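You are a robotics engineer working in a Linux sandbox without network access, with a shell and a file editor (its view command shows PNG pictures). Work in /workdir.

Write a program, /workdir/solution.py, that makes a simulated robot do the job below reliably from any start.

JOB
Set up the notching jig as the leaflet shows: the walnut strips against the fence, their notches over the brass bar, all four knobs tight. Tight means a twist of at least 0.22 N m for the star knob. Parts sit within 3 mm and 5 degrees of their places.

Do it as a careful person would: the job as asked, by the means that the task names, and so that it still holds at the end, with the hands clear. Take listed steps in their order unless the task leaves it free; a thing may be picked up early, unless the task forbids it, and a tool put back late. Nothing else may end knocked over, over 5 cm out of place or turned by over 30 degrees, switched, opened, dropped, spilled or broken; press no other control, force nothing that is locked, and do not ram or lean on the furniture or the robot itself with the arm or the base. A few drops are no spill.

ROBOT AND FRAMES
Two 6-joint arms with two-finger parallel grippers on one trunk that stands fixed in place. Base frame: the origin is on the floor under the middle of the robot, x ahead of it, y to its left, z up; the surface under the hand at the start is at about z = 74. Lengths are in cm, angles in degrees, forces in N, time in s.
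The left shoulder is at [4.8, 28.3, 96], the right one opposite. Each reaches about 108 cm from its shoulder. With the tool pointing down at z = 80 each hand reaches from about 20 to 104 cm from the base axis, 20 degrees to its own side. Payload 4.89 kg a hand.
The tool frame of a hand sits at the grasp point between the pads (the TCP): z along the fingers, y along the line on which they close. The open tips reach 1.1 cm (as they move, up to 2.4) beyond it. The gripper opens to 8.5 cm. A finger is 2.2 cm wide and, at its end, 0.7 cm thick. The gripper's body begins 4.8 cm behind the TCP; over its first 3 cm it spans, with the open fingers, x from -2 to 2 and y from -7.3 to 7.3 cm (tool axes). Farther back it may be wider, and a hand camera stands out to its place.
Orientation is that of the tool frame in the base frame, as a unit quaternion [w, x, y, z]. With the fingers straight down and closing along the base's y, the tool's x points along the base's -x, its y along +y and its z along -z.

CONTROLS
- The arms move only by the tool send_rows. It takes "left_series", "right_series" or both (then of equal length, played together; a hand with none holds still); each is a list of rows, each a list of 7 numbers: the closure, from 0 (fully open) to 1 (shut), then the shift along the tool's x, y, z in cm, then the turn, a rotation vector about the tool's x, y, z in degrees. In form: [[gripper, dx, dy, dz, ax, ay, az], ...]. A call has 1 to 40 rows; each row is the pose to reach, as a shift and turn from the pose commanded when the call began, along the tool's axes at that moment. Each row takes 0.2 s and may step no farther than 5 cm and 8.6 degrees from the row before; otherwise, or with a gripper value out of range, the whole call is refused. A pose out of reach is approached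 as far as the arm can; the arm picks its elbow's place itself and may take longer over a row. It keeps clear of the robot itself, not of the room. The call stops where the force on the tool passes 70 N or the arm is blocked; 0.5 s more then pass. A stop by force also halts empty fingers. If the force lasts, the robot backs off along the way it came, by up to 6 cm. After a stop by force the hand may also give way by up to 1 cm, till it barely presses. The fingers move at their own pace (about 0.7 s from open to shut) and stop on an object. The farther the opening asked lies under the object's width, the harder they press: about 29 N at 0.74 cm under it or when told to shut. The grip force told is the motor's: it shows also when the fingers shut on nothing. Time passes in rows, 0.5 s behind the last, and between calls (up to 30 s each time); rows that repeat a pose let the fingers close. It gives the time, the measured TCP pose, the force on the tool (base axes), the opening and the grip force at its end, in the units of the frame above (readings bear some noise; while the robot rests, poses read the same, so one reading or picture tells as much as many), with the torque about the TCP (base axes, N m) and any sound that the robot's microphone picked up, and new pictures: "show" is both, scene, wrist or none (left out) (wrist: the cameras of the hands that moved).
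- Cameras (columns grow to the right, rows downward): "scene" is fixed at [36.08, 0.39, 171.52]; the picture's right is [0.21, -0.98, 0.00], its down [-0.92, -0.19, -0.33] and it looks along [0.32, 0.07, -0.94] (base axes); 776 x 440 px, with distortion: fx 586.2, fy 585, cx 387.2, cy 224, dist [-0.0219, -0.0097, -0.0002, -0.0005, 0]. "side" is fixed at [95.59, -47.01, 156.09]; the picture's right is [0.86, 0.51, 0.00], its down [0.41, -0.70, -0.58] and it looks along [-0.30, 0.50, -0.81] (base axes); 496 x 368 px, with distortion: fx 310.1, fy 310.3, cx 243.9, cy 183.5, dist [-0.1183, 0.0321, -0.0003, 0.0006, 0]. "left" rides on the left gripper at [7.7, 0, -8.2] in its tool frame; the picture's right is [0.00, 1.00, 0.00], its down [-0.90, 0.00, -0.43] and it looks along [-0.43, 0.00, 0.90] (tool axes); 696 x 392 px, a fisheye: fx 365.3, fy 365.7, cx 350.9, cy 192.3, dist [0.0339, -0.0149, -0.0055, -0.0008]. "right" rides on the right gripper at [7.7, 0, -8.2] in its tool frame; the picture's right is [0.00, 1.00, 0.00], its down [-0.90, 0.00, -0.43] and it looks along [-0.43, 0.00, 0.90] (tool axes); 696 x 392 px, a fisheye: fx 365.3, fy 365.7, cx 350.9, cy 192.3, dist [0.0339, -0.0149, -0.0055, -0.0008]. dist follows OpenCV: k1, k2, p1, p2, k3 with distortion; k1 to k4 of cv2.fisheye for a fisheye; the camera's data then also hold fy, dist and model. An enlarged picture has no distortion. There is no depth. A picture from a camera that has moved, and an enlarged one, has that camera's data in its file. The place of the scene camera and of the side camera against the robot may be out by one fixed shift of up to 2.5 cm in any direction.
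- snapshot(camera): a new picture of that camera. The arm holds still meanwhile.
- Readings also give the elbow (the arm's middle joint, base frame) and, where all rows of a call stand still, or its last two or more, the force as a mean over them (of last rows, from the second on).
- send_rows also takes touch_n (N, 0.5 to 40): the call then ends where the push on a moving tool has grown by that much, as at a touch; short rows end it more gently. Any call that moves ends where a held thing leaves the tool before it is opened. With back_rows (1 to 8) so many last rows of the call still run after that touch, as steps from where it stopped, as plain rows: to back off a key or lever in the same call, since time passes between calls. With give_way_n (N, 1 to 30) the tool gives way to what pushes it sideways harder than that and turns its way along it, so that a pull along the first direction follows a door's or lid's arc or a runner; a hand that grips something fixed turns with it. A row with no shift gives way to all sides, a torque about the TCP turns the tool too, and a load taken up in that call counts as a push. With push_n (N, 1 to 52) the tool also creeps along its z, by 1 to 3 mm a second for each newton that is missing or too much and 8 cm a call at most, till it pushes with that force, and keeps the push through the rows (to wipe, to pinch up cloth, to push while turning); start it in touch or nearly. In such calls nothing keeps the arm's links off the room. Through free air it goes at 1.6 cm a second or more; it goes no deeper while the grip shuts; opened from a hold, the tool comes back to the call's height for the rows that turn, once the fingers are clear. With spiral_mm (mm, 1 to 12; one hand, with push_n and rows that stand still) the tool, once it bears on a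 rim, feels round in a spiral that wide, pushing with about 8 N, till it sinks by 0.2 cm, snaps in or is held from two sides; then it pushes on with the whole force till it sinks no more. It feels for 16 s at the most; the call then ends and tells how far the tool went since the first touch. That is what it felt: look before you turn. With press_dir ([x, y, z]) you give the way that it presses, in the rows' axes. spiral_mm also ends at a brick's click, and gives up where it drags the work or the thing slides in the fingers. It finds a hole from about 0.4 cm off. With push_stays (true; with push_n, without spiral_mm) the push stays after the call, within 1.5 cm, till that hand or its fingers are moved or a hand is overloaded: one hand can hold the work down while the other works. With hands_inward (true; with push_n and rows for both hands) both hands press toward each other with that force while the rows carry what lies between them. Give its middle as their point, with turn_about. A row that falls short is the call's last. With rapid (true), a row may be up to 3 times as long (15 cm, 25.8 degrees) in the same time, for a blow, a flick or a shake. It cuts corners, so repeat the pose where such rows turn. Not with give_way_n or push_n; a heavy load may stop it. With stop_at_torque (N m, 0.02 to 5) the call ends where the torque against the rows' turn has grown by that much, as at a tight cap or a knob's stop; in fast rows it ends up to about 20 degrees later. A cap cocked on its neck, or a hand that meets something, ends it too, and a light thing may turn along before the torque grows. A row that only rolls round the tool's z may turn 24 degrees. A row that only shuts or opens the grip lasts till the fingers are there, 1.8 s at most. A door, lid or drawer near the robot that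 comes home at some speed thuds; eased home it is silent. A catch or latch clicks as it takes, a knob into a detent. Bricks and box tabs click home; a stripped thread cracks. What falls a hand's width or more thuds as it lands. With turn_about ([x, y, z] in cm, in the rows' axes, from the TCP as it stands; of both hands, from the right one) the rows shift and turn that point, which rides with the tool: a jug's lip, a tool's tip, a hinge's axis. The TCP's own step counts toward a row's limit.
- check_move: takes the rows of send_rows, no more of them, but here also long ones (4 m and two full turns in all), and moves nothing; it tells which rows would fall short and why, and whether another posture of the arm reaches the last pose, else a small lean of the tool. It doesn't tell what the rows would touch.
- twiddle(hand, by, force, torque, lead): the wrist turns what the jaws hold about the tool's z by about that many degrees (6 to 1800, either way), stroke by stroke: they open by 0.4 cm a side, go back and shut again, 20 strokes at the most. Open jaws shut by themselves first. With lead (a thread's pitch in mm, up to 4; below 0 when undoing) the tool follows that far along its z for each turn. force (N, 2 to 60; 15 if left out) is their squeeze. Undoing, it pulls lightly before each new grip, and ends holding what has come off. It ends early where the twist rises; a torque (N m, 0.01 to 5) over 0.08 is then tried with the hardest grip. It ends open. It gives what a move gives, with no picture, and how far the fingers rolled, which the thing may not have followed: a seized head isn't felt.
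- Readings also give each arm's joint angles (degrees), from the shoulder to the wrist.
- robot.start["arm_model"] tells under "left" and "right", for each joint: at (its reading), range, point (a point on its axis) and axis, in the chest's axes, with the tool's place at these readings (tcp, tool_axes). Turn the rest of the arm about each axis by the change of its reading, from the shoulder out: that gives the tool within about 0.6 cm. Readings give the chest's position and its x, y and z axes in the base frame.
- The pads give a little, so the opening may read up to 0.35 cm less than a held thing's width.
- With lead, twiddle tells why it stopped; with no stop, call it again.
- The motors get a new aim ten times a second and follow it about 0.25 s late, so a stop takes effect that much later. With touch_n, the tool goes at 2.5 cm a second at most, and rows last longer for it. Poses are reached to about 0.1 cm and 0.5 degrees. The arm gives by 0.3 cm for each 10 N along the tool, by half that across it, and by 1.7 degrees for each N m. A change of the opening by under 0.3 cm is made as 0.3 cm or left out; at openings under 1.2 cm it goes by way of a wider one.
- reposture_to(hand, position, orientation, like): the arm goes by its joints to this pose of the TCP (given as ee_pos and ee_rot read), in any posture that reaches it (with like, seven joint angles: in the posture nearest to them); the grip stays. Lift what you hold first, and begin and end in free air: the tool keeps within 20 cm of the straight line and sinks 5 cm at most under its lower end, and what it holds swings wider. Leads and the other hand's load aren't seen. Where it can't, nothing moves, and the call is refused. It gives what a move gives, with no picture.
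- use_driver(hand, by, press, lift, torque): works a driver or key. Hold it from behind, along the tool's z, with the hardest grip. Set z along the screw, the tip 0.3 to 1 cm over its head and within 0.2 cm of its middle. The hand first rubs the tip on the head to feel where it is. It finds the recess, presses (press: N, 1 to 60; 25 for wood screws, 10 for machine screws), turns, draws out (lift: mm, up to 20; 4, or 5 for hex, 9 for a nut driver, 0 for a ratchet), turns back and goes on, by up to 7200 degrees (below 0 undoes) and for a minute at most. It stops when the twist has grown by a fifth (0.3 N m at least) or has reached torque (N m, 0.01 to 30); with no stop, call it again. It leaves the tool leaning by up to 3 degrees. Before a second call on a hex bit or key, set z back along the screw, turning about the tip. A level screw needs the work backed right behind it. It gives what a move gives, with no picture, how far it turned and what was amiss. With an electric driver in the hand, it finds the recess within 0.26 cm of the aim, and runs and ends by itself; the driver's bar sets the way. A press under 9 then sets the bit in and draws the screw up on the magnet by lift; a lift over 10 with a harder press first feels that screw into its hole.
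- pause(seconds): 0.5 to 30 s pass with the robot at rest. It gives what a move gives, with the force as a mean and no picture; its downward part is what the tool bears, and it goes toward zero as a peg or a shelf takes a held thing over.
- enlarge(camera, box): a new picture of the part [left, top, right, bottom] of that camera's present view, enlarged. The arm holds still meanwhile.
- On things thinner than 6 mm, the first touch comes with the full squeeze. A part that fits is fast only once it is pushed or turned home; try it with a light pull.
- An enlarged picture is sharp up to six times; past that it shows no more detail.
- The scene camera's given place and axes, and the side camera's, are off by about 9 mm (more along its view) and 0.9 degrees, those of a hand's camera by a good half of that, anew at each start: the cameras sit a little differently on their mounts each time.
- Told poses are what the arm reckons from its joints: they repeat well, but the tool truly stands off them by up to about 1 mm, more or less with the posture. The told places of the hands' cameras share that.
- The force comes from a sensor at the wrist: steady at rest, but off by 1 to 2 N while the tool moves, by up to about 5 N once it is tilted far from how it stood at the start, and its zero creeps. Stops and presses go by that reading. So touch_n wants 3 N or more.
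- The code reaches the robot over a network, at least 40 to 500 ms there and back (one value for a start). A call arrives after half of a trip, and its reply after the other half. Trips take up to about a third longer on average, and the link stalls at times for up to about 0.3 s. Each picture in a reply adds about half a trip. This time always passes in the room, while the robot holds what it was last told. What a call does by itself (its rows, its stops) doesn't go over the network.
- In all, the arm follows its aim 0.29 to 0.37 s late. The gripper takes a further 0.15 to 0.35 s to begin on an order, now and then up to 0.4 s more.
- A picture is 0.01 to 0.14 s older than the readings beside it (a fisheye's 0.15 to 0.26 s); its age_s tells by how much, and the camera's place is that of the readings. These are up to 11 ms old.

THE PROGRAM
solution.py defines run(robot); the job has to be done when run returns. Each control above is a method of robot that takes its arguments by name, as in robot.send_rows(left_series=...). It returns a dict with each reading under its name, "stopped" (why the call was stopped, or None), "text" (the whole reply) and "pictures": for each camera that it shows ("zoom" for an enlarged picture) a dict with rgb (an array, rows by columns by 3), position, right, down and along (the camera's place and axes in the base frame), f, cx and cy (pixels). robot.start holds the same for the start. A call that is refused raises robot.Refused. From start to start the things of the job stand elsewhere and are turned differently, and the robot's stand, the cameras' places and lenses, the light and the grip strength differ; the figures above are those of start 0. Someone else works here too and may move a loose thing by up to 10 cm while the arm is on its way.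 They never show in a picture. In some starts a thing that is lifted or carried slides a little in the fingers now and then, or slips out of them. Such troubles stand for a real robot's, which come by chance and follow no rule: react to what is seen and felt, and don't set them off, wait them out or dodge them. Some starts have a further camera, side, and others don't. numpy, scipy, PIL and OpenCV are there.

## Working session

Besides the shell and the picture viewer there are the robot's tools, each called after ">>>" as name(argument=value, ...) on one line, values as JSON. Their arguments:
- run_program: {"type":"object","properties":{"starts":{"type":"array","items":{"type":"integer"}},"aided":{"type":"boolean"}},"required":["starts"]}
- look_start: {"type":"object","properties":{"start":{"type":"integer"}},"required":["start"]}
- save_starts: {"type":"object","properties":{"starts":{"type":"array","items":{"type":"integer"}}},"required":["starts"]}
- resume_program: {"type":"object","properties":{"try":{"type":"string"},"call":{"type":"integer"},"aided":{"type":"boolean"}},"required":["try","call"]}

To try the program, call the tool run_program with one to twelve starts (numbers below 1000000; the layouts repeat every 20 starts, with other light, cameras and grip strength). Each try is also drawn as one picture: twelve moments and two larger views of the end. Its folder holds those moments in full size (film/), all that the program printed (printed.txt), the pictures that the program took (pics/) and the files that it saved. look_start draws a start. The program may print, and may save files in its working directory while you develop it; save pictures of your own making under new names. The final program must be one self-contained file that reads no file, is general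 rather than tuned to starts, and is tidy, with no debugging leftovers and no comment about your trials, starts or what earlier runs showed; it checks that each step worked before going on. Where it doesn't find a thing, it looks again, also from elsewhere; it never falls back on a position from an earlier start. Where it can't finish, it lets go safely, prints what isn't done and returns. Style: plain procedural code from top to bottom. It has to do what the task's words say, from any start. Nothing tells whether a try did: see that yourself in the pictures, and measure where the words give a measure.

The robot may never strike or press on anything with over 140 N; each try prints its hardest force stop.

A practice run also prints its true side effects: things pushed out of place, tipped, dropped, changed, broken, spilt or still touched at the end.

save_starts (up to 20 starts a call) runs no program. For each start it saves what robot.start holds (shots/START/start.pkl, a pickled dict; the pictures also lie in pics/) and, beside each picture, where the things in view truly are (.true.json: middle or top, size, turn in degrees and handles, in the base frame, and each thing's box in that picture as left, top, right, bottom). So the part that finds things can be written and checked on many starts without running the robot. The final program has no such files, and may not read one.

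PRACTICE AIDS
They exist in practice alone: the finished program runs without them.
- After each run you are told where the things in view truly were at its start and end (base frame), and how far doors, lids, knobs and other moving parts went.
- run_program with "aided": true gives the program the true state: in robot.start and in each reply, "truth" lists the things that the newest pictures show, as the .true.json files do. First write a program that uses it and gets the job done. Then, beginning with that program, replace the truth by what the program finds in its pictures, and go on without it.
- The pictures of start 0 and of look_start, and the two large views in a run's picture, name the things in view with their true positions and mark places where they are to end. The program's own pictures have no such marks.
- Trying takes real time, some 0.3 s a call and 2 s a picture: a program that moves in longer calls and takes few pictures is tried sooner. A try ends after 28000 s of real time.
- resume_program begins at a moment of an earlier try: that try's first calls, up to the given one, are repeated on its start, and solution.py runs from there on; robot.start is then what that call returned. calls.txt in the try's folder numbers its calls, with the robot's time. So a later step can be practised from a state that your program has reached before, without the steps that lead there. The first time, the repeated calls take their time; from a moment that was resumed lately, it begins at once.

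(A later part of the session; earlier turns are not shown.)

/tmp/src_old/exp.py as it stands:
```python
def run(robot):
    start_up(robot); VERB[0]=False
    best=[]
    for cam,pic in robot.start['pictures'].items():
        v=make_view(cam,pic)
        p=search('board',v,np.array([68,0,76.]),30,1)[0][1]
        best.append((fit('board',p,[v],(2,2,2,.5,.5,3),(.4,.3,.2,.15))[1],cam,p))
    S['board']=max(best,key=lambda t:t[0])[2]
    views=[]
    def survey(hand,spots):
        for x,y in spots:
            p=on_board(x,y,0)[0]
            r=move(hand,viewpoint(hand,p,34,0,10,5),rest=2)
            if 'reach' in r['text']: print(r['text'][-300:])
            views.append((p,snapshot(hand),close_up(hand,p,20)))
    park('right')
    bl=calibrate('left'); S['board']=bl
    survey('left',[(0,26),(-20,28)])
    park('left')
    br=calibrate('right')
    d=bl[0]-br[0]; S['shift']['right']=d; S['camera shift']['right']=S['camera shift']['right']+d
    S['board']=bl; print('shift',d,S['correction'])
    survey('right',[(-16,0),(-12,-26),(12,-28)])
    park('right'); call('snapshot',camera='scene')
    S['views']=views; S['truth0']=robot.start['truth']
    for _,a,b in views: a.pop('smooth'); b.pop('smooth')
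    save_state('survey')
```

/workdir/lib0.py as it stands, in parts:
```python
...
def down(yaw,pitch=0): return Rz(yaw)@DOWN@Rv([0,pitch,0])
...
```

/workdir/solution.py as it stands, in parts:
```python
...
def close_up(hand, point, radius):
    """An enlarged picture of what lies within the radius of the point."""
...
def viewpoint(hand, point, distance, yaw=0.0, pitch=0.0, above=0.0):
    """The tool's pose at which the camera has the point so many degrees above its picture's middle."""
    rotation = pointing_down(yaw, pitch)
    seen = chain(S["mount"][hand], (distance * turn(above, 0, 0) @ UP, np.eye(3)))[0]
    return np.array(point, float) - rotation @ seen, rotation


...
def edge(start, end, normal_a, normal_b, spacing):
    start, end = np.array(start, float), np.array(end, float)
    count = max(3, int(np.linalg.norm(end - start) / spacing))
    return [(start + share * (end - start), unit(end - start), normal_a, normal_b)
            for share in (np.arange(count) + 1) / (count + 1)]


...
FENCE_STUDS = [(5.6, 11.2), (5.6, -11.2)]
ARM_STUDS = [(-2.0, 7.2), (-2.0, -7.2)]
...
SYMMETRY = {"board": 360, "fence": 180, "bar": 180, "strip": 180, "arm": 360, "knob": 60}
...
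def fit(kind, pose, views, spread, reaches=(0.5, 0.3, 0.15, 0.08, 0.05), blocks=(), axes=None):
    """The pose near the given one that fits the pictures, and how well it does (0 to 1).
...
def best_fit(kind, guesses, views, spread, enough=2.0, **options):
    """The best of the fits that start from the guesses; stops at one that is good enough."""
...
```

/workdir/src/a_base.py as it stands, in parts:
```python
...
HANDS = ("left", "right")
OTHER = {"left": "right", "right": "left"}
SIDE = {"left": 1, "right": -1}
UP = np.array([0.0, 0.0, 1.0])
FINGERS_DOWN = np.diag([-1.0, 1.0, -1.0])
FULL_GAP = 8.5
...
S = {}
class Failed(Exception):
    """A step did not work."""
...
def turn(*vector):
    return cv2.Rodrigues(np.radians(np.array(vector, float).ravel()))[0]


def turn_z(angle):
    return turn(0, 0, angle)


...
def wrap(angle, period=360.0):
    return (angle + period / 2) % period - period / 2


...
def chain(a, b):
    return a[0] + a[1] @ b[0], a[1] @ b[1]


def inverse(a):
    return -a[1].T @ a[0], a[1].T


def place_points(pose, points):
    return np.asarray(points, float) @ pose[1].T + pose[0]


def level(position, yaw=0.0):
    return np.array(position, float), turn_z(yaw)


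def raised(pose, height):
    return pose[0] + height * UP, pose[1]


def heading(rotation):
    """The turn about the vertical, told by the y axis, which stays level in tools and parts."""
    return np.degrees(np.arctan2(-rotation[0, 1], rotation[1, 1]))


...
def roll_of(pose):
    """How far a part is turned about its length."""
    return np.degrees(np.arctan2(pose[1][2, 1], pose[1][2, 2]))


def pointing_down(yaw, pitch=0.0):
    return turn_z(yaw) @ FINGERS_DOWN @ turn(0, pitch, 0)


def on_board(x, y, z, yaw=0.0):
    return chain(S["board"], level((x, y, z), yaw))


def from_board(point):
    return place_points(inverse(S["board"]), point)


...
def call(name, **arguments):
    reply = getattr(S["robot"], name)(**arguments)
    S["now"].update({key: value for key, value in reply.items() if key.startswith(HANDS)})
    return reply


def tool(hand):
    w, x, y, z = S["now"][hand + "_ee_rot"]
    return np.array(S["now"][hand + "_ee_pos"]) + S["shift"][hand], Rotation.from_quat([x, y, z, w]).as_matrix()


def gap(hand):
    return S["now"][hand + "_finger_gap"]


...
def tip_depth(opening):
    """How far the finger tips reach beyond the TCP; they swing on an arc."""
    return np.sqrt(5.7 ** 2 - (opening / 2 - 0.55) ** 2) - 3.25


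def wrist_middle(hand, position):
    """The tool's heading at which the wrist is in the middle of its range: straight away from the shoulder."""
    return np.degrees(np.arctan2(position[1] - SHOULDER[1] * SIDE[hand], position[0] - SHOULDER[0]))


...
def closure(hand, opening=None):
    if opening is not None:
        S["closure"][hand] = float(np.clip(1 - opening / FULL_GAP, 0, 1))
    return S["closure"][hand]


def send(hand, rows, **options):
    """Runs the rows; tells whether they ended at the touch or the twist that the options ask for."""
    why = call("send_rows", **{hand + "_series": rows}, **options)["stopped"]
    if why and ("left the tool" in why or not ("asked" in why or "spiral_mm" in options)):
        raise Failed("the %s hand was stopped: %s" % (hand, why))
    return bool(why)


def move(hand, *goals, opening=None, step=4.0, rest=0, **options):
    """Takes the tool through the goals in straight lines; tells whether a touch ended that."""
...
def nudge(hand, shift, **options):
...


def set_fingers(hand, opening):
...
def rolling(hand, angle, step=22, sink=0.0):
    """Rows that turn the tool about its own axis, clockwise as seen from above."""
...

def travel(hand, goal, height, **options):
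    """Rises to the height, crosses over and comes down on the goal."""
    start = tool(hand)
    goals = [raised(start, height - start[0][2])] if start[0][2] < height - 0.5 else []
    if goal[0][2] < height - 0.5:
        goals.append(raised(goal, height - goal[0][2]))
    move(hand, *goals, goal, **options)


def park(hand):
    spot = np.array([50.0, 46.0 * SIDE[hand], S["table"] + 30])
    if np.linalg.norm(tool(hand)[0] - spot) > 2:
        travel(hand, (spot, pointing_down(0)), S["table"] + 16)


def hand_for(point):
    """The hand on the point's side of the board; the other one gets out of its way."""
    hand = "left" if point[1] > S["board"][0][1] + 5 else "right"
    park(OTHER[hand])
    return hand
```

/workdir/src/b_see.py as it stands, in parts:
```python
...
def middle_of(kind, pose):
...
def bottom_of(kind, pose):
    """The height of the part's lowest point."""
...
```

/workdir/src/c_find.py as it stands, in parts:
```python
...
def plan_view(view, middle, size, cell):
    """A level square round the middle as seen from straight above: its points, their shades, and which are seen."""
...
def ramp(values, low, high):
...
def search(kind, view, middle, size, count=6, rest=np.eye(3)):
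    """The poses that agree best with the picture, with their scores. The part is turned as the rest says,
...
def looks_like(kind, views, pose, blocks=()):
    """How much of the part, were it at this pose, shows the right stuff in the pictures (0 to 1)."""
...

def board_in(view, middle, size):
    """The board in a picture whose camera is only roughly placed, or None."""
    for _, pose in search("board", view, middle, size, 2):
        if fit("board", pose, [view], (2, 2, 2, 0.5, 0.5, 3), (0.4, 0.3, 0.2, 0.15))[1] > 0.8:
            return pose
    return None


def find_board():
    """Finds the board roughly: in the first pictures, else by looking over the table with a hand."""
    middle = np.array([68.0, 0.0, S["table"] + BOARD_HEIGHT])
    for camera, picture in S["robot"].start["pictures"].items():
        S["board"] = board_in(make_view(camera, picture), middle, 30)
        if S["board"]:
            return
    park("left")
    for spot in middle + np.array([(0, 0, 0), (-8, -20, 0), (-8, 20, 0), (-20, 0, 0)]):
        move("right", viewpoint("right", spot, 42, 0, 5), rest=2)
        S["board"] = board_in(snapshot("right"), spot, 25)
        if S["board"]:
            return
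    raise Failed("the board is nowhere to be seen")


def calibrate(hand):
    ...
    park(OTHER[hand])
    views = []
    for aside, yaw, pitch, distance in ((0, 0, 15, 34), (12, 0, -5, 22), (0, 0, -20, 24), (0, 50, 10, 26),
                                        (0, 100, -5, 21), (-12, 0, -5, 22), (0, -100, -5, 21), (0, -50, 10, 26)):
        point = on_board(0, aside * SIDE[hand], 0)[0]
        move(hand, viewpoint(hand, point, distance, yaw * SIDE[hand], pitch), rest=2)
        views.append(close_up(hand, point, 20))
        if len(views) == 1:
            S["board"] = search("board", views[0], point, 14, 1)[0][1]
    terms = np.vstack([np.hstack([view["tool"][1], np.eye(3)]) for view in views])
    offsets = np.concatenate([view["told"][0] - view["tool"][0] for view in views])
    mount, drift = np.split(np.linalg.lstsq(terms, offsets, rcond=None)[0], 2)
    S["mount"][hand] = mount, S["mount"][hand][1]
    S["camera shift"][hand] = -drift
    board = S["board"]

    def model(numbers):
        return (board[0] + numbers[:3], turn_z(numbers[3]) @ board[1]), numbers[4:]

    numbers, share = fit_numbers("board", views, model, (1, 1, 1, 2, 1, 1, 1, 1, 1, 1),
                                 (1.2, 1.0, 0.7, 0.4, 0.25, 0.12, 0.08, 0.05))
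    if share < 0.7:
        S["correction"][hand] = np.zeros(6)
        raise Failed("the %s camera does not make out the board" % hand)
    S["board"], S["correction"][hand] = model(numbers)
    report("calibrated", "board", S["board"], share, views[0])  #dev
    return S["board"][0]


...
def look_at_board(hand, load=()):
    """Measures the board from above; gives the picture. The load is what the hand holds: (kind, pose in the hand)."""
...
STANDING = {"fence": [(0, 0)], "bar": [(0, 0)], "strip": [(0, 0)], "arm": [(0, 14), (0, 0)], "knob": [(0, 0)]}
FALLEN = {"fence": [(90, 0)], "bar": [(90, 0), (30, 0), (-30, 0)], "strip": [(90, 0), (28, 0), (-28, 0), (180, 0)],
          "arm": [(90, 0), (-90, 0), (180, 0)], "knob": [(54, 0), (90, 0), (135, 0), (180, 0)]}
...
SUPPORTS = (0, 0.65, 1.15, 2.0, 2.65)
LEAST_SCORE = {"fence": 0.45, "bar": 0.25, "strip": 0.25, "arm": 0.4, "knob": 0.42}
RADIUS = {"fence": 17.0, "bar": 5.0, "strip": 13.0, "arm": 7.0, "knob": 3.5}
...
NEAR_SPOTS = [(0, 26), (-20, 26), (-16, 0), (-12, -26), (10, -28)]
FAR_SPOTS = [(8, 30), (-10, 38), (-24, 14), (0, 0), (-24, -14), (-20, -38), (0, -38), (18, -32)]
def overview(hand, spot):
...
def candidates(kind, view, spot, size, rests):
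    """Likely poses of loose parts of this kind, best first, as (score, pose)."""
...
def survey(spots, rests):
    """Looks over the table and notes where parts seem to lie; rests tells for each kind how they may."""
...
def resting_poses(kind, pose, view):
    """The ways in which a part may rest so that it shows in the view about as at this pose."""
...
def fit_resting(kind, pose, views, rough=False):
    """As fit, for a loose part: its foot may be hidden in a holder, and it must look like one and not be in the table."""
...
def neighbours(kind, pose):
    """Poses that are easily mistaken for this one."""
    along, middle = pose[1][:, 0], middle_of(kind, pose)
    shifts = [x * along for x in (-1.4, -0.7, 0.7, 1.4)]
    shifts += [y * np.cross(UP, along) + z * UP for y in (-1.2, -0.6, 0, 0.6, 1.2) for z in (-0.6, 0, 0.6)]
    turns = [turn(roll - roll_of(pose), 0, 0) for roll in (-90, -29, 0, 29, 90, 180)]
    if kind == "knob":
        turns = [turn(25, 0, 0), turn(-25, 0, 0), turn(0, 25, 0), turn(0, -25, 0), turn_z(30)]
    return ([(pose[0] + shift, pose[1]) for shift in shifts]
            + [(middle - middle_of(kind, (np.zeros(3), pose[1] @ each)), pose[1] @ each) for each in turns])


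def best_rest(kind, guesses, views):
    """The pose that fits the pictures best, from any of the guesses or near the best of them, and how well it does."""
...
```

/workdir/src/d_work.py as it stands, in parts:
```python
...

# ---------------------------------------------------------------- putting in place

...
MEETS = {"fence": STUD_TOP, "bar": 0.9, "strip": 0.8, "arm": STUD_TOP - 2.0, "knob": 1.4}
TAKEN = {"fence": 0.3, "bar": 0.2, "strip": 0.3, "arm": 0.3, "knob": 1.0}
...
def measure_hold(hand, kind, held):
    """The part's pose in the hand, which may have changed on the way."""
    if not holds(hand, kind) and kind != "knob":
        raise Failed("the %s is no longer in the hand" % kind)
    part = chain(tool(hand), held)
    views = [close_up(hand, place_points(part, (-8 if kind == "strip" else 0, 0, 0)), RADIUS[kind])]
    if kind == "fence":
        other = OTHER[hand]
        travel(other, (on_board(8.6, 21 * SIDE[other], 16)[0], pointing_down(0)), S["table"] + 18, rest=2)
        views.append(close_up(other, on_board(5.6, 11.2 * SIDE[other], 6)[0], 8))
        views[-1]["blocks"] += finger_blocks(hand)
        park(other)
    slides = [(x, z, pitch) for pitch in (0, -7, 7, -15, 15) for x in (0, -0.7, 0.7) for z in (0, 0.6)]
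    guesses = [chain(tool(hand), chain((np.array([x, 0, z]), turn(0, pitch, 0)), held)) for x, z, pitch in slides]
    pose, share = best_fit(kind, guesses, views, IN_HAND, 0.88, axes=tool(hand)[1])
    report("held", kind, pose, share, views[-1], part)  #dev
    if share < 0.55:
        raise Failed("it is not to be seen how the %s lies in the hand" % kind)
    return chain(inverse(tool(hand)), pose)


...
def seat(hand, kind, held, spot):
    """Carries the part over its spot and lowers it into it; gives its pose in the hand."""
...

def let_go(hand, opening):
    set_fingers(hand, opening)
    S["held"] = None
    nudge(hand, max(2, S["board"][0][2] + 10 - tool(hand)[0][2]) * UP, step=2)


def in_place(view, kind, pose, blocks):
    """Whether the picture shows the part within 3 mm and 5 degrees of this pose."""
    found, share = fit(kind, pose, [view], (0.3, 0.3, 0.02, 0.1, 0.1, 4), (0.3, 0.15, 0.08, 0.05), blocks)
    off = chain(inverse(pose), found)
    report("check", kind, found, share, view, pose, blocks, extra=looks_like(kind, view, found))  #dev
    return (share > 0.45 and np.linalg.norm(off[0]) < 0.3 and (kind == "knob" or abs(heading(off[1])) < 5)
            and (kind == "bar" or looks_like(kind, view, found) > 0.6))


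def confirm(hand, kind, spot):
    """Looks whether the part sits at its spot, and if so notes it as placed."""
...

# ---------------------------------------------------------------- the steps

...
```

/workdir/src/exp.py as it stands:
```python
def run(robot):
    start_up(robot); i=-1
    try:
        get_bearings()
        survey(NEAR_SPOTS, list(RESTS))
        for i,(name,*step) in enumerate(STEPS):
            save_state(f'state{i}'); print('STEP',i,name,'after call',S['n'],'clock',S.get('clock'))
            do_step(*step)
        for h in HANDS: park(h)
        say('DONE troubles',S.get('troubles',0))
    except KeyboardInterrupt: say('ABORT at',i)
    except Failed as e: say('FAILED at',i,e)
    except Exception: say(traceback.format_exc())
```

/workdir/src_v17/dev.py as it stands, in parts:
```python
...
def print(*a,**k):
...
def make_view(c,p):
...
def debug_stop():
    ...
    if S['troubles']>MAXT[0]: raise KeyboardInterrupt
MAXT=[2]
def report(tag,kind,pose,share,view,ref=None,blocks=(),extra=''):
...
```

```bash
cd /workdir; python3 - <<'E'
p='src/a_base.py'; s=open(p).read()
s=s.replace('''    reply = getattr(S["robot"], name)(**arguments)
''','''    try:
        reply = getattr(S["robot"], name)(**arguments)
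    except S["robot"].Refused as refusal:
        raise Failed("the robot refused a call: %s" % refusal)
''')
i=s.index('def travel'); j=s.index('def park')
s=s[:i]+'''def travel(hand, goal, height, **options):
    """Rises to the height, crosses over in front of the leaflet, which stands behind the board, and comes down."""
    way = [raised(pose, max(0, height - pose[0][2])) for pose in (tool(hand), goal)]
    if S["board"] and np.linalg.norm(way[1][0] - way[0][0]) > 15:
        way[1:1] = [(position - max(0, from_board(position)[0] - 8) * S["board"][1][:, 0], rotation)
                    for position, rotation in way]
    way = [tool(hand), *way, goal]
    steps = [pose for before, pose in zip(way, way[1:]) if np.linalg.norm(pose[0] - before[0]) > 0.5]
    move(hand, *steps[:-1], goal, **options)


def venture(hand, *goals, **options):
    """Moves slowly among things that may be in the way, and rises again at a touch; tells whether it got there."""
    if move(hand, *goals, step=1.5, rest=2, touch_n=8, **options):
        nudge(hand, 5 * UP, rest=2)
        return False
    return True


def away_from_leaflet(point):
    """The heading at which a hand over this point has its camera clear of the leaflet."""
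    x, y, _ = from_board(point)
    return -np.sign(y) * np.clip(6 * (x - 3), 0, 60)


'''+s[j:]
open(p,'w').write(s)

p='src/c_find.py'; s=open(p).read()
i=s.index('def board_in'); j=s.index('def find_board')
s=s[:i]+'''def board_in(view, middle, size):
    """The board in a picture whose camera is only roughly placed, or None."""
    guesses = [(position, rotation @ turn_z(yaw)) for _, (position, rotation) in search("board", view, middle, size, 4)
               for yaw in (0, 180)]
    shares = [fit("board", guess, [view], (2, 2, 2, 0.5, 0.5, 3), (0.4, 0.3, 0.2, 0.15))[1] for guess in guesses]
    print("board_in", np.round(shares, 2))  #dev
    return guesses[np.argmax(shares)] if max(shares) > 0.8 else None


'''+s[j:]
s=s.replace('''S["board"] = search("board", views[0], point, 14, 1)[0][1]''','''S["board"] = board_in(views[0], point, 14) or S["board"]''')
s=s.replace('''    if share < 0.7:
        S["correction"][hand] = np.zeros(6)''','''    if share < 0.8:
        S["correction"][hand] = np.zeros(6)''')
s=s.replace('''    turns = [turn(roll - roll_of(pose), 0, 0) for roll in (-90, -29, 0, 29, 90, 180)]
''','''    rolls = {sign * roll for roll, _ in STANDING[kind] + FALLEN[kind] for sign in (1, -1)}
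    turns = [turn(roll - roll_of(pose), 0, 0) for roll in sorted(rolls)]
''')
s=s.replace('''"bar": 0.25, "strip": 0.25, "arm": 0.4, "knob": 0.42}''','''"bar": 0.28, "strip": 0.28, "arm": 0.42, "knob": 0.45}''')
s+='''

def examine(hand, kind, guesses, view):
    """Looks at a place from two more sides; gives (hand, the part's pose, the pictures), or None if none is there."""
    point, views = middle_of(kind, guesses[0]), [view]
    for yaw in away_from_leaflet(point) + np.array([-50, 50]):
        goal = viewpoint(hand, point, 16 + 0.7 * RADIUS[kind], yaw, 0, 5)
        venture(hand, goal, opening=4.7 if kind == "knob" else FULL_GAP)
        views.append(close_up(hand, point, RADIUS[kind] + 1))
    pose, share = best_rest(kind, guesses, views)
    report("look", kind, pose, share, views[-1], extra=(looks_like(kind, views, pose), roll_of(pose)))  #dev
    mounted = any(np.linalg.norm(middle_of(kind, pose) - middle_of(*part)) < 0.5 for part in S["placed"])
    return (hand, pose, views) if share > 0.55 and not mounted else None


def places_to_look(kind):
    """Where such parts were seen; then where a new look round the table shows some."""
    for spots in ([], NEAR_SPOTS, FAR_SPOTS):
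        survey(spots, {kind: STANDING[kind] + FALLEN[kind]})
        while S["seen"][kind]:
            yield S["seen"][kind].pop(0)[1]


def appeal(kind, score, pose, spot):
    """Parts that stand, are near the spot and have not given trouble come first."""
    point = middle_of(kind, pose)
    awkward = sum(np.linalg.norm((point - other)[:2]) < 1.5 for other in S["awkward"])
    return score + 0.1 * (pose[1][2, 2] > 0.95) - 0.01 * np.linalg.norm(point - spot) - 0.2 * awkward


def locate(kind):
    """Finds a loose part of this kind; gives the hand that is over it, its pose and the pictures of it."""
    rejected = []
    for spot in places_to_look(kind):
        hand = hand_for(spot)
        for _ in range(3):
            view = overview(hand, spot)
            options = candidates(kind, view, spot, 13, STANDING[kind] + FALLEN[kind])
            poses = [pose for _, pose in sorted(options, key=lambda option: -appeal(kind, *option, spot))
                     if all(np.linalg.norm((middle_of(kind, pose) - other)[:2]) > 1 for other in rejected)]
            if not poses:
                break
            point = middle_of(kind, poses[0])
            alike = [pose for pose in poses if np.linalg.norm((middle_of(kind, pose) - point)[:2]) < 2][:5]
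            found = examine(hand, kind, [rest for pose in alike for rest in resting_poses(kind, pose, view)], view)
            if found:
                S["seen"][kind] = [(score, other) for score, other in [(0.5, spot)] + S["seen"][kind]
                                   if np.linalg.norm((other - middle_of(kind, found[1]))[:2]) > 2]
                return found
            rejected.append(point)
    raise Failed("no loose %s is to be seen" % kind)
'''
open(p,'w').write(s)
E
cat > src/d_pick.py <<'E'


# ---------------------------------------------------------------- picking up

# Width and height of each part where it is gripped, and how far the fingers reach down its sides.
SECTION = {"fence": (4.2, 3.2), "bar": (0.6, 1.7), "strip": (0.7, 2.0), "arm": (2.4, 1.2), "knob": (3.5, 2.4)}
GRIP_DEPTH = {"fence": 2.5, "bar": 0.72, "strip": 1.15, "arm": 1.15, "knob": 1.4}
# Where along a part it may be gripped; and where, if it is to be passed on, by the giving and the taking hand.
GRIP_OFFSETS = {"fence": (0, -2.5, 2.5), "bar": (0, -1.4, 1.4), "strip": (-4,), "arm": (0, -1.3, 1.3), "knob": (0,)}
PASS_OFFSETS = {"fence": (2.5, -2.5), "bar": (1.8, -1.8), "strip": (2.5, -2.5), "arm": (3.0, -0.8)}
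KNOB_TIPS = 3.9
SLACK = 1.2


def quarter_turns(kind, pose):
    """By how many quarter turns the part has fallen over."""
    return int(pose[1][2, 2] < 0.9) if kind == "knob" else int(np.round(roll_of(pose) / 90))


def section(kind, quarters):
    if kind == "knob" and quarters:
        return KNOB_TIPS, KNOB_TIPS
    return SECTION[kind][::-1] if quarters % 2 else SECTION[kind]


def top_face(kind, pose, quarters):
    """The frame of the face that is on top after so many quarter turns of the part."""
    middle = chain(pose, (-SECTION[kind][1] / 2 * UP, turn(-90 * quarters, 0, 0)))
    return chain(middle, level(section(kind, quarters)[1] / 2 * UP))


def grip_pose(kind, pose, offset=0.0, quarters=0, yaw=0.0):
    width, height = section(kind, quarters)
    above = tip_depth(width) - min(GRIP_DEPTH[kind], height + 0.2)
    return chain(top_face(kind, pose, quarters), (np.array([offset, 0, above]), turn_z(yaw) @ FINGERS_DOWN))


def backed_off(grip, distance):
    return grip[0] - distance * grip[1][:, 2], grip[1]


def squared(kind, pose):
    """The pose that a part which leans sideways comes to as the fingers shut on it."""
    quarters = quarter_turns(kind, pose)
    foot = place_points(top_face(kind, pose, quarters), -section(kind, quarters)[1] * UP)
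    back = turn((90 * quarters - roll_of(pose)) * pose[1][:, 0])
    return foot + back @ (pose[0] - foot), back @ pose[1]


def standing_grips(kind, pose):
    for yaw in range(0, 360, SYMMETRY[kind]):
        named = squared(kind, (pose[0], pose[1] @ turn_z(yaw)))
        for offset in GRIP_OFFSETS[kind]:
            yield named, grip_pose(kind, named, offset)


def passing_grips(hand, kind, pose):
    """Grips on a fallen part that leave its top, or else a side, turned toward the other hand."""
    named = squared(kind, pose)
    for offset in PASS_OFFSETS[kind][:1 if kind == "arm" else 2]:
        for yaw in (0, 180):
            grip = grip_pose(kind, named, offset, quarter_turns(kind, pose), yaw)
            if SIDE[hand] * named[1][:, 2] @ grip[1][:, 1] < 0.5:
                yield named, grip


def tilting_grips(pose):
    """Grips on the tips of a fallen knob from which tilting the hand, camera upward, brings its top up."""
    axis, tips = pose[1][:, 2], middle_of("knob", pose)
    tips[2] = max(tips[2] - 0.8, bottom_of("knob", pose) + 0.45)
    yaws = [np.degrees(np.arctan2(-axis[1], -axis[0]))] if axis[2] > -0.95 else heading(pose[1]) + np.arange(30, 360, 60)
    for yaw in yaws:
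        yield pose, backed_off((tips, pointing_down(yaw, -15)), tip_depth(KNOB_TIPS))


def clutter(view, grip, opening):
    """How much of the room that the open fingers need shows something else than the bare table (0 to 1)."""
    tips = backed_off(grip, 0.5 - tip_depth(opening))
    points, shades, _ = plan_view(view, tips[0], 8, 0.2)
    tint = shades[..., 0] - shades[..., 1]
    room = [(x, side * (opening / 2 + y), 0) for x in np.linspace(-1.4, 1.4, 7)
            for y in np.linspace(0, 1.5, 5) for side in (1, -1)]
    cells = np.round((place_points(tips, room) - points[0, 0]) / 0.2).astype(int)
    return ramp(tint[cells[:, 0], cells[:, 1]] - np.percentile(tint, 15), 0.05, 0.12).mean()


def grips(hand, kind, pose, view, opening):
    """The ways to grip the part, the easiest first, as (the tool's pose, the part's pose in the hand)."""
    if not quarter_turns(kind, pose):
        ways = standing_grips(kind, pose)
    else:
        ways = tilting_grips(pose) if kind == "knob" else passing_grips(hand, kind, pose)
    middle, options = wrist_middle(hand, pose[0]), []
    for named, grip in ways:
        held = chain(inverse(grip), named)
        twist = wrap(heading(grip[1]) - middle)
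        grip = grip[0], turn_z(np.clip(twist, -171, 171) - twist) @ grip[1]
        awry = abs(twist - away_from_leaflet(pose[0]))
        options.append((clutter(view, grip, opening) + abs(held[0][0]) / 25 + awry / 1000 + (awry > 100), grip, held))
    return [option[1:] for option in sorted(options, key=lambda option: option[0])]


def holds(hand, width):
    return abs(gap(hand) - width) < 0.1 * width + 0.2


def take(hand, kind, pose, views):
    """Shuts the fingers on the part; gives its pose in the hand."""
    width, height = section(kind, quarter_turns(kind, pose))
    skew = 0 if kind == "knob" else abs(wrap(roll_of(pose), 90))
    opening = width + SLACK + 2 * height * np.sin(np.radians(skew))
    S["last seen"] = middle_of(kind, pose)
    for grip, held in grips(hand, kind, pose, views[0], opening)[:3]:
        above = backed_off(grip, GRIP_DEPTH[kind] + 3)
        if not venture(hand, raised(above, max(0, S["table"] + 11 - above[0][2])), above, opening=opening):
            continue
        view = close_up(hand, middle_of(kind, pose) if RADIUS[kind] < 10 else grip[0], RADIUS[kind] + 1)
        share = fit_resting(kind, pose, [view])[1]
        report("still", kind, pose, share, view)  #dev
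        if share < 0.3:
            raise Failed("the %s is no longer where it was seen" % kind)
        move(hand, grip, step=0.4, touch_n=4)
        short = (grip[0] - tool(hand)[0]) @ grip[1][:, 2]
        if short < 0.55:
            break
        move(hand, above)
    else:
        S["awkward"].append(S["last seen"])
        raise Failed("there is no room for the fingers round the %s" % kind)
    if short > 0.15:
        move(hand, backed_off(tool(hand), 0.1))
    set_fingers(hand, 0)
    if not holds(hand, width):
        S["awkward"].append(S["last seen"])
        raise Failed("the fingers missed the %s" % kind)
    S["held"] = hand, tool(hand)
    return held[0] + (grip[0] - tool(hand)[0]) @ grip[1][:, 2] * UP, held[1]


def lift(hand, kind, distance):
    """Draws the part up; lets go of it if it hangs on to something heavier."""
    nudge(hand, 0.35 * UP, rest=1)
    start = tool(hand)
    if move(hand, raised(start, distance), step=0.5, touch_n=6):
        move(hand, raised(start, -0.3), step=0.3, touch_n=15)
        S["held"] = None
        S["awkward"].append(S["last seen"])
        raise Failed("the %s does not come free" % kind)


def let_go(hand, slack=SLACK):
    set_fingers(hand, min(FULL_GAP, gap(hand) + slack))
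    if S["held"] and S["held"][0] == hand:
        S["held"] = None
    clear = backed_off(tool(hand), 4)
    move(hand, clear, raised(clear, max(0, S["table"] + 12 - clear[0][2])), step=2)


def put_down():
    """Sets the held part down at the place that was noted for it, and lets go."""
    hand, place = S["held"]
    travel(hand, raised(place, 1.2), S["table"] + 13, step=2.5)
    move(hand, raised(place, -0.5), step=0.3, touch_n=4)
    let_go(hand)


def free_hands():
    """Puts down what is still held, opens the fingers and lifts both hands clear."""
    if S["held"] and gap(S["held"][0]) < 0.3:
        S["last seen"], S["held"] = tool(S["held"][0])[0], None
    for hand in HANDS:
        if tool(hand)[0][2] < S["table"] + 16 and not (S["held"] and S["held"][0] == hand):
            let_go(hand)
            park(hand)
    if S["held"]:
        put_down()


# ---------------------------------------------------------------- setting a fallen part upright

# The board's front edge stays free, and serves as a level place to set things down on.
CLEAR_SPOT = (-5.6, 0, 0)


def note_place(hand, kind, held, rotation):
    """Notes the tool's pose, turned like this, at which the held part rests on the board's front edge."""
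    part = chain((np.zeros(3), rotation), held)
    middle = middle_of(kind, part)
    S["last seen"] = on_board(*CLEAR_SPOT)[0]
    S["held"] = hand, (S["last seen"] - (middle[0], middle[1], bottom_of(kind, part)), rotation)


def pass_over(giver, kind, held):
    """Passes the part to the other hand, which takes it a quarter turn nearer to upright."""
    taker = OTHER[giver]
    leaning = {hand: turn(-45 * SIDE[hand], 0, 0) @ FINGERS_DOWN for hand in HANDS}
    middle = middle_of(kind, chain((np.zeros(3), leaning[giver]), held))
    travel(giver, (on_board(-13, 0, 8)[0] - middle, leaning[giver]), S["table"] + 13, step=2.5, rest=2)
    part = chain(tool(giver), held)
    offset = PASS_OFFSETS[kind][int(chain(inverse(part), tool(giver))[0][0] > 0)]
    quarters, grip = max(((quarters, grip_pose(kind, part, offset, quarters, yaw))
                          for quarters in range(4) for yaw in (0, 180)),
                         key=lambda option: np.sum(option[1][1] * leaning[taker]))
    width = section(kind, quarters)[0]
    travel(taker, backed_off(grip, 7), S["table"] + 16, opening=width + 2 * SLACK)
    if move(taker, grip, step=0.5, touch_n=5) and np.linalg.norm(tool(taker)[0] - grip[0]) > 0.4:
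        raise Failed("the %s hand does not get round the %s" % (taker, kind))
    set_fingers(taker, 0)
    if not holds(taker, width):
        raise Failed("the %s hand missed the %s" % (taker, kind))
    note_place(taker, kind, chain(inverse(grip), part), pointing_down(heading(S["board"][1]) - 90 * SIDE[taker]))
    let_go(giver)
    park(giver)


def pick_up(kind, found):
    """Lifts the part that was found, or else any such part, after setting it upright if it has fallen over.
    Gives the hand and the part's pose in it."""
    for _ in range(5):
        hand, pose, views = found or locate(kind)
        held = take(hand, kind, pose, views)
        lift(hand, kind, 1.7)
        if not quarter_turns(kind, pose):
            return hand, held
        if kind == "knob":
            tilt = min(np.degrees(np.arccos(max(pose[1][2, 2], -1))), 77)
            note_place(hand, kind, held, pointing_down(-168 * SIDE[hand], tilt - 15))
        else:
            pass_over(hand, kind, held)
        put_down()
        S["seen"][kind].insert(0, (1.0, S["last seen"]))
        found = None
    raise Failed("the %s does not stay upright" % kind)
E
python3 - <<'E'
s=open('/workdir/src/d_work.py').read()
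i=s.index('# ---------------------------------------------------------------- putting in place')
s='\n\n'+s[i:]
s=s.replace('''    if not holds(hand, kind) and kind != "knob":''','''    if not holds(hand, SECTION[kind][0]):''')
i=s.index('def let_go'); j=s.index('def in_place')
s=s[:i]+s[j:]
s=s.replace("extra=looks_like(kind, view, found))","extra=looks_like(kind, [view], found, blocks))")
s=s.replace('''and (kind == "bar" or looks_like(kind, view, found) > 0.6))''','''and looks_like(kind, [view], found, blocks) > 0.35)''')
i=s.index('# ---------------------------------------------------------------- the steps')
s=s[:i]+'''def left_at(kind, spot):
    """Looks whether a part has been left in its spot, or on the way into it; gives it as locate does, or None."""
    hand = hand_for(on_board(*spot)[0])
    move(hand, opening=FULL_GAP)
    view = look_at_board(hand)
    x, y, z, yaw = spot
    guesses = [on_board(x + slide, y, z + height, yaw + twist) for height in np.arange(0, MEETS[kind] + 0.1, 0.35)
               for slide in (np.arange(0, 3.6, 0.5) if kind == "strip" else (0,))
               for twist in ((0, -20, 20) if kind in ("knob", "arm") else (0,))]
    return examine(hand, kind, guesses, view)


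def is_taken(kind, found, spot, reach):
    """Whether the part that was found has gone down into its spot, give or take the reach along the board's x."""
    if not found or quarter_turns(kind, found[1]):
        return False
    return np.all(np.abs(from_board(found[1][0]) - spot[:3]) < (reach, 0.4, TAKEN[kind]))


# ---------------------------------------------------------------- the steps
# Each step gets the part's spot and, on a later attempt, what was found there. It tells whether the part is in place.

THREAD_PITCH = 0.125
TIGHT = 0.35


def put_fence(spot, found):
    hand, held = pick_up("fence", found)
    spot = (*spot[:3], -90 * SIDE[hand])
    seat(hand, "fence", held, spot)
    let_go(hand)
    return confirm(hand, "fence", spot)


def put_bar(spot, found):
    hand, held = pick_up("bar", found)
    seat(hand, "bar", held, spot)
    let_go(hand)
    return confirm(hand, "bar", spot)


def put_arm(spot, found):
    hand, held = pick_up("arm", found)
    seat(hand, "arm", held, spot)
    let_go(hand)
    return confirm(hand, "arm", spot)


def regrip_knob(hand):
    """Opens the fingers, turns them back by four lobes and shuts them again."""
    rows = [[closure(hand, SECTION["knob"][0] + SLACK), 0, 0, 0, 0, 0, 0]] + rolling(hand, -240)
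    send(hand, rows + [rows[-1], [closure(hand, 0)] + rows[-1][1:]])
    if not 3.2 < gap(hand) < 4.2:
        raise Failed("the knob is no longer between the fingers")


def start_thread(hand, held, stud, yaw):
    """Gives the knob a third of a turn on its stud, lets go of it and turns the fingers back."""
    height = from_board(chain(tool(hand), held)[0])[2]
    move(hand, *[chain(on_board(*stud, height - 0.05, yaw - angle), inverse(held)) for angle in (30, 60, 90, 120)])
    S["held"] = None
    set_fingers(hand, SECTION["knob"][0] + SLACK)
    send(hand, rolling(hand, -240))


def tighten(hand, seated):
    """Runs the knob between the open fingers down stroke by stroke and tightens it; gives its turn on the board."""
    set_fingers(hand, 0)
    for _ in range(16):
        if send(hand, rolling(hand, 240, sink=THREAD_PITCH * 240 / 360), stop_at_torque=0.12):
            break
        regrip_knob(hand)
    else:
        raise Failed("the knob turns without coming down")
    for _ in range(3):
        if send(hand, rolling(hand, 44, step=2), stop_at_torque=TIGHT):
            break
        regrip_knob(hand)
    else:
        raise Failed("the knob does not get tight")
    view = close_up(hand, tool(hand)[0], RADIUS["knob"] + 1)
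    guesses = [level(seated + height * UP, heading(tool(hand)[1])) for height in (0, 0.35, 0.7)]
    knob, share = best_fit("knob", guesses, [view], (0.08, 0.08, 0.4, 0.2, 0.2, 8))
    report("tight", "knob", knob, share, view, guesses[0])  #dev
    if share < 0.5 or knob[0][2] > seated[2] + 0.3:
        raise Failed("the knob binds before it is down")
    return heading(knob[1]) - heading(S["board"][1])


def put_knob(spot, found):
    stud, seat_height = spot[:2], spot[2]
    threaded = is_taken("knob", found, spot, 0.4)
    hand, held = (found[0], None) if threaded else pick_up("knob", found)
    yaw = wrist_middle(hand, on_board(*spot)[0]) - heading(S["board"][1])
    if threaded:
        yaw += wrap(heading(found[1][1]) - heading(S["board"][1]) - yaw, SYMMETRY["knob"])
        grip = grip_pose("knob", on_board(*stud, from_board(found[1][0])[2], yaw + 120))
        if not venture(hand, raised(grip, 5), grip, opening=SECTION["knob"][0] + SLACK):
            raise Failed("the fingers do not get round the knob")
    else:
        start_thread(hand, seat(hand, "knob", held, (*stud, seat_height, yaw)), stud, yaw)
        move(hand, grip_pose("knob", on_board(*stud, seat_height + 0.6, yaw + 120)), rest=1)
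    yaw = tighten(hand, on_board(*spot)[0])
    let_go(hand, 1.4)
    return confirm(hand, "knob", (*stud, seat_height, yaw))


def push_strip(hand, home):
    """Slides the strip along the bar toward the fence, with a finger on either side of the bar."""
    def at(x, z=tip_depth(5) + 0.2):
        return chain(on_board(x, 0, z), (np.zeros(3), FINGERS_DOWN))

    travel(hand, at(-2.4, tip_depth(5) + 2.5), S["board"][0][2] + 8, opening=5)
    if move(hand, at(-2.4), step=0.5, touch_n=4):
        raise Failed("something is in the way in front of the strips")
    move(hand, at(home - 1.25), step=0.3, touch_n=3)
    report("pushed", "", chain(inverse(S["board"]), tool(hand)), 0, None)  #dev
    move(hand, at(home - 2.0), at(home - 2.0, 10), step=2)


def put_strip(spot, found):
    """Sets the strip on the bar where there is room for the fingers, and pushes it up to those before it."""
    if is_taken("strip", found, spot, 4):
        hand = found[0]
    else:
        hand, held = pick_up("strip", found)
        seat(hand, "strip", held, (*spot[:3], -90 * SIDE[hand]))
        let_go(hand, 0.6)
    home = 3.15 - SECTION["strip"][0] * sum(kind == "strip" for kind, _ in S["placed"])
    for _ in range(2):
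        push_strip(hand, home)
        if confirm(hand, "strip", (home, *spot[1:])):
            return True
    return False


# The leaflet's steps: what is put where (x, y, z and yaw on the board), and how.
STEPS = ([("the fence", "fence", (5.6, 0, 3.2, 90), put_fence)]
         + [("a knob on the fence", "knob", (*stud, 5.6, 0), put_knob) for stud in FENCE_STUDS]
         + [("the brass bar", "bar", (0.4, 0, 0.8, 0), put_bar)]
         + [("strip %d" % number, "strip", (-0.4, 0, 2.0, 90), put_strip) for number in (1, 2, 3, 4)]
         + [("a hold-down arm", "arm", (*stud, 3.2, 0), put_arm) for stud in ARM_STUDS]
         + [("a knob on a hold-down arm", "knob", (*stud, 5.6, 0), put_knob) for stud in ARM_STUDS])


def do_step(kind, spot, put):
    S["last seen"] = None
    for attempt in range(6):
        try:
            found = None
            if attempt:
                free_hands()
                found = left_at(kind, spot)
                if S["last seen"] is not None:
                    S["seen"][kind].insert(0, (1.0, S["last seen"]))
            if put(spot, found):
                return
            print("The %s is not in its place yet." % kind)
        except Failed as trouble:
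            print("Trouble: %s." % trouble)
            debug_stop()  #dev
    raise Failed("six attempts came to nothing")


def start_up(robot):
    cameras = robot.start["pictures"]
    S.clear()
    S.update({"robot": robot, "now": dict(robot.start), "table": 74.0, "board": None, "placed": [], "held": None,
              "lens": {}, "mount": {}, "seen": {kind: [] for kind in STANDING}, "awkward": [],
              "closure": {hand: 0.0 for hand in HANDS}, "shift": {hand: np.zeros(3) for hand in HANDS},
              "correction": {camera: np.zeros(6) for camera in cameras},
              "camera shift": {camera: np.zeros(3) for camera in cameras}})
    for hand in HANDS:
        S["lens"][hand] = make_view(hand, cameras[hand])
        S["mount"][hand] = chain(inverse(tool(hand)), S["lens"][hand]["told"])
'''
open('/workdir/src/e_place.py','w').write(s)
E
mv src/d_work.py src/old_d_work.txt; sed -i 's/survey(NEAR_SPOTS, list(RESTS))/survey(NEAR_SPOTS, STANDING)/' src/exp.py src/exp_full.py.txt; sed -i 's/^MAXT=\[2\]/MAXT=[7]/' src/dev.py; sh mk.sh; python3 -m pyflakes solution.py 2>&1 | head; cat src/exp_drop.py.txt
```

```text
python3.13: No module named pyflakes
def run(robot):
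    start_up(robot); VERB[0]=False
    cases=[]
    try:
        seed=int(abs(robot.start['left_ee_pos'][0]*1000+robot.start['right_ee_pos'][1]*100))+1
        rng=np.random.default_rng(seed)
        get_bearings()
        T=[t for t in robot.start['truth'] if true_pose(t)[0]]
        out=[]
        def record(hand,kind,near):
            v=overview(hand,near)
            c=[u for u in S['truth'] if true_pose(u)[0]==kind]
            if not c: return None
            u=min(c,key=lambda u:np.linalg.norm(np.array(u['centre'])-near))
            p=np.array(u['centre'],float)+rng.uniform(-.3,.3,3); vs=[v]
            for yaw in (-50,50):
                move(hand,viewpoint(hand,p,16+0.7*RADIUS[kind],yaw,0,5),rest=2)
                vs.append(close_up(hand,p,RADIUS[kind]+1))
            for w in vs: w.pop('smooth')
            cases.append((kind,hand,near,u,vs))
            return u
        for t in T:
            kind=true_pose(t)[0]
            if kind=='board': continue
            hand=hand_for(np.array(t['centre']))
            t=record(hand,kind,np.array(t['centre'],float))
            for rep in range(2):
                if not t: break
                pose=true_pose(t)[1]
                hand=hand_for(pose[0])
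                mid=wrist_middle(hand,pose[0])
                names=[(pose[0],pose[1]@turn_z(a)) for a in range(0,360,SYMMETRY[kind])]
                named=min(names,key=lambda p:abs(wrap(heading(p[1])-mid)))
                if abs(wrap(heading(named[1])-mid))>171: break
                grip=grip_pose(kind,named,GRIP_OFFSETS[kind][0])
                try:
                    travel(hand,backed_off(grip,4),87,opening=OPENING[kind]); move(hand,grip,step=1,touch_n=5); set_fingers(hand,0)
                    move(hand,backed_off(tool(hand),rng.uniform(4,7)),step=1.5)
                    if rep or kind!='strip': move(hand,(tool(hand)[0],tool(hand)[1]@turn(rng.uniform(-30,30),0,0)))
                    set_fingers(hand,WIDTH[kind]+0.3)
                except Failed as e: pass
                t=record(hand,kind,pose[0])
                if not t: out.append(kind+' lost'); break
                out.append(f"{kind[0]}{t['tilt']}")
                if t['tilt']>(22 if kind=='arm' else 3): break
        say(' '.join(out))
    except KeyboardInterrupt: say('ABORT')
    except Failed as e: say('FAILED',e,out)
    except Exception: say(traceback.format_exc())
    S['cases']=cases; save_state('cases')
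```

```bash
cd /workdir; ls; ls src tools; wc -l src/*.py; cat mk.sh
```

```text
__pycache__
lib0.py
log.txt
mk.sh
pics
runs
shots
solution.py
src
src_v17
start0
tools
vis.py
src:
a_base.py
b_see.py
c_find.py
d_pick.py
dev.py
e_place.py
exp.py
exp_drop.py.txt
exp_full.py.txt
old_d_work.txt

tools:
geo.py
geo2.py
geo3.py
mont.py
o1.py
o2.py
off.py
stat.py
tab.py
  231 src/a_base.py
  302 src/b_see.py
  385 src/c_find.py
  233 src/d_pick.py
   76 src/dev.py
  283 src/e_place.py
   13 src/exp.py
 1523 total
cat src/[a-z]_*.py src/dev.py src/exp.py > solution.py; python3 -m py_compile solution.py
```

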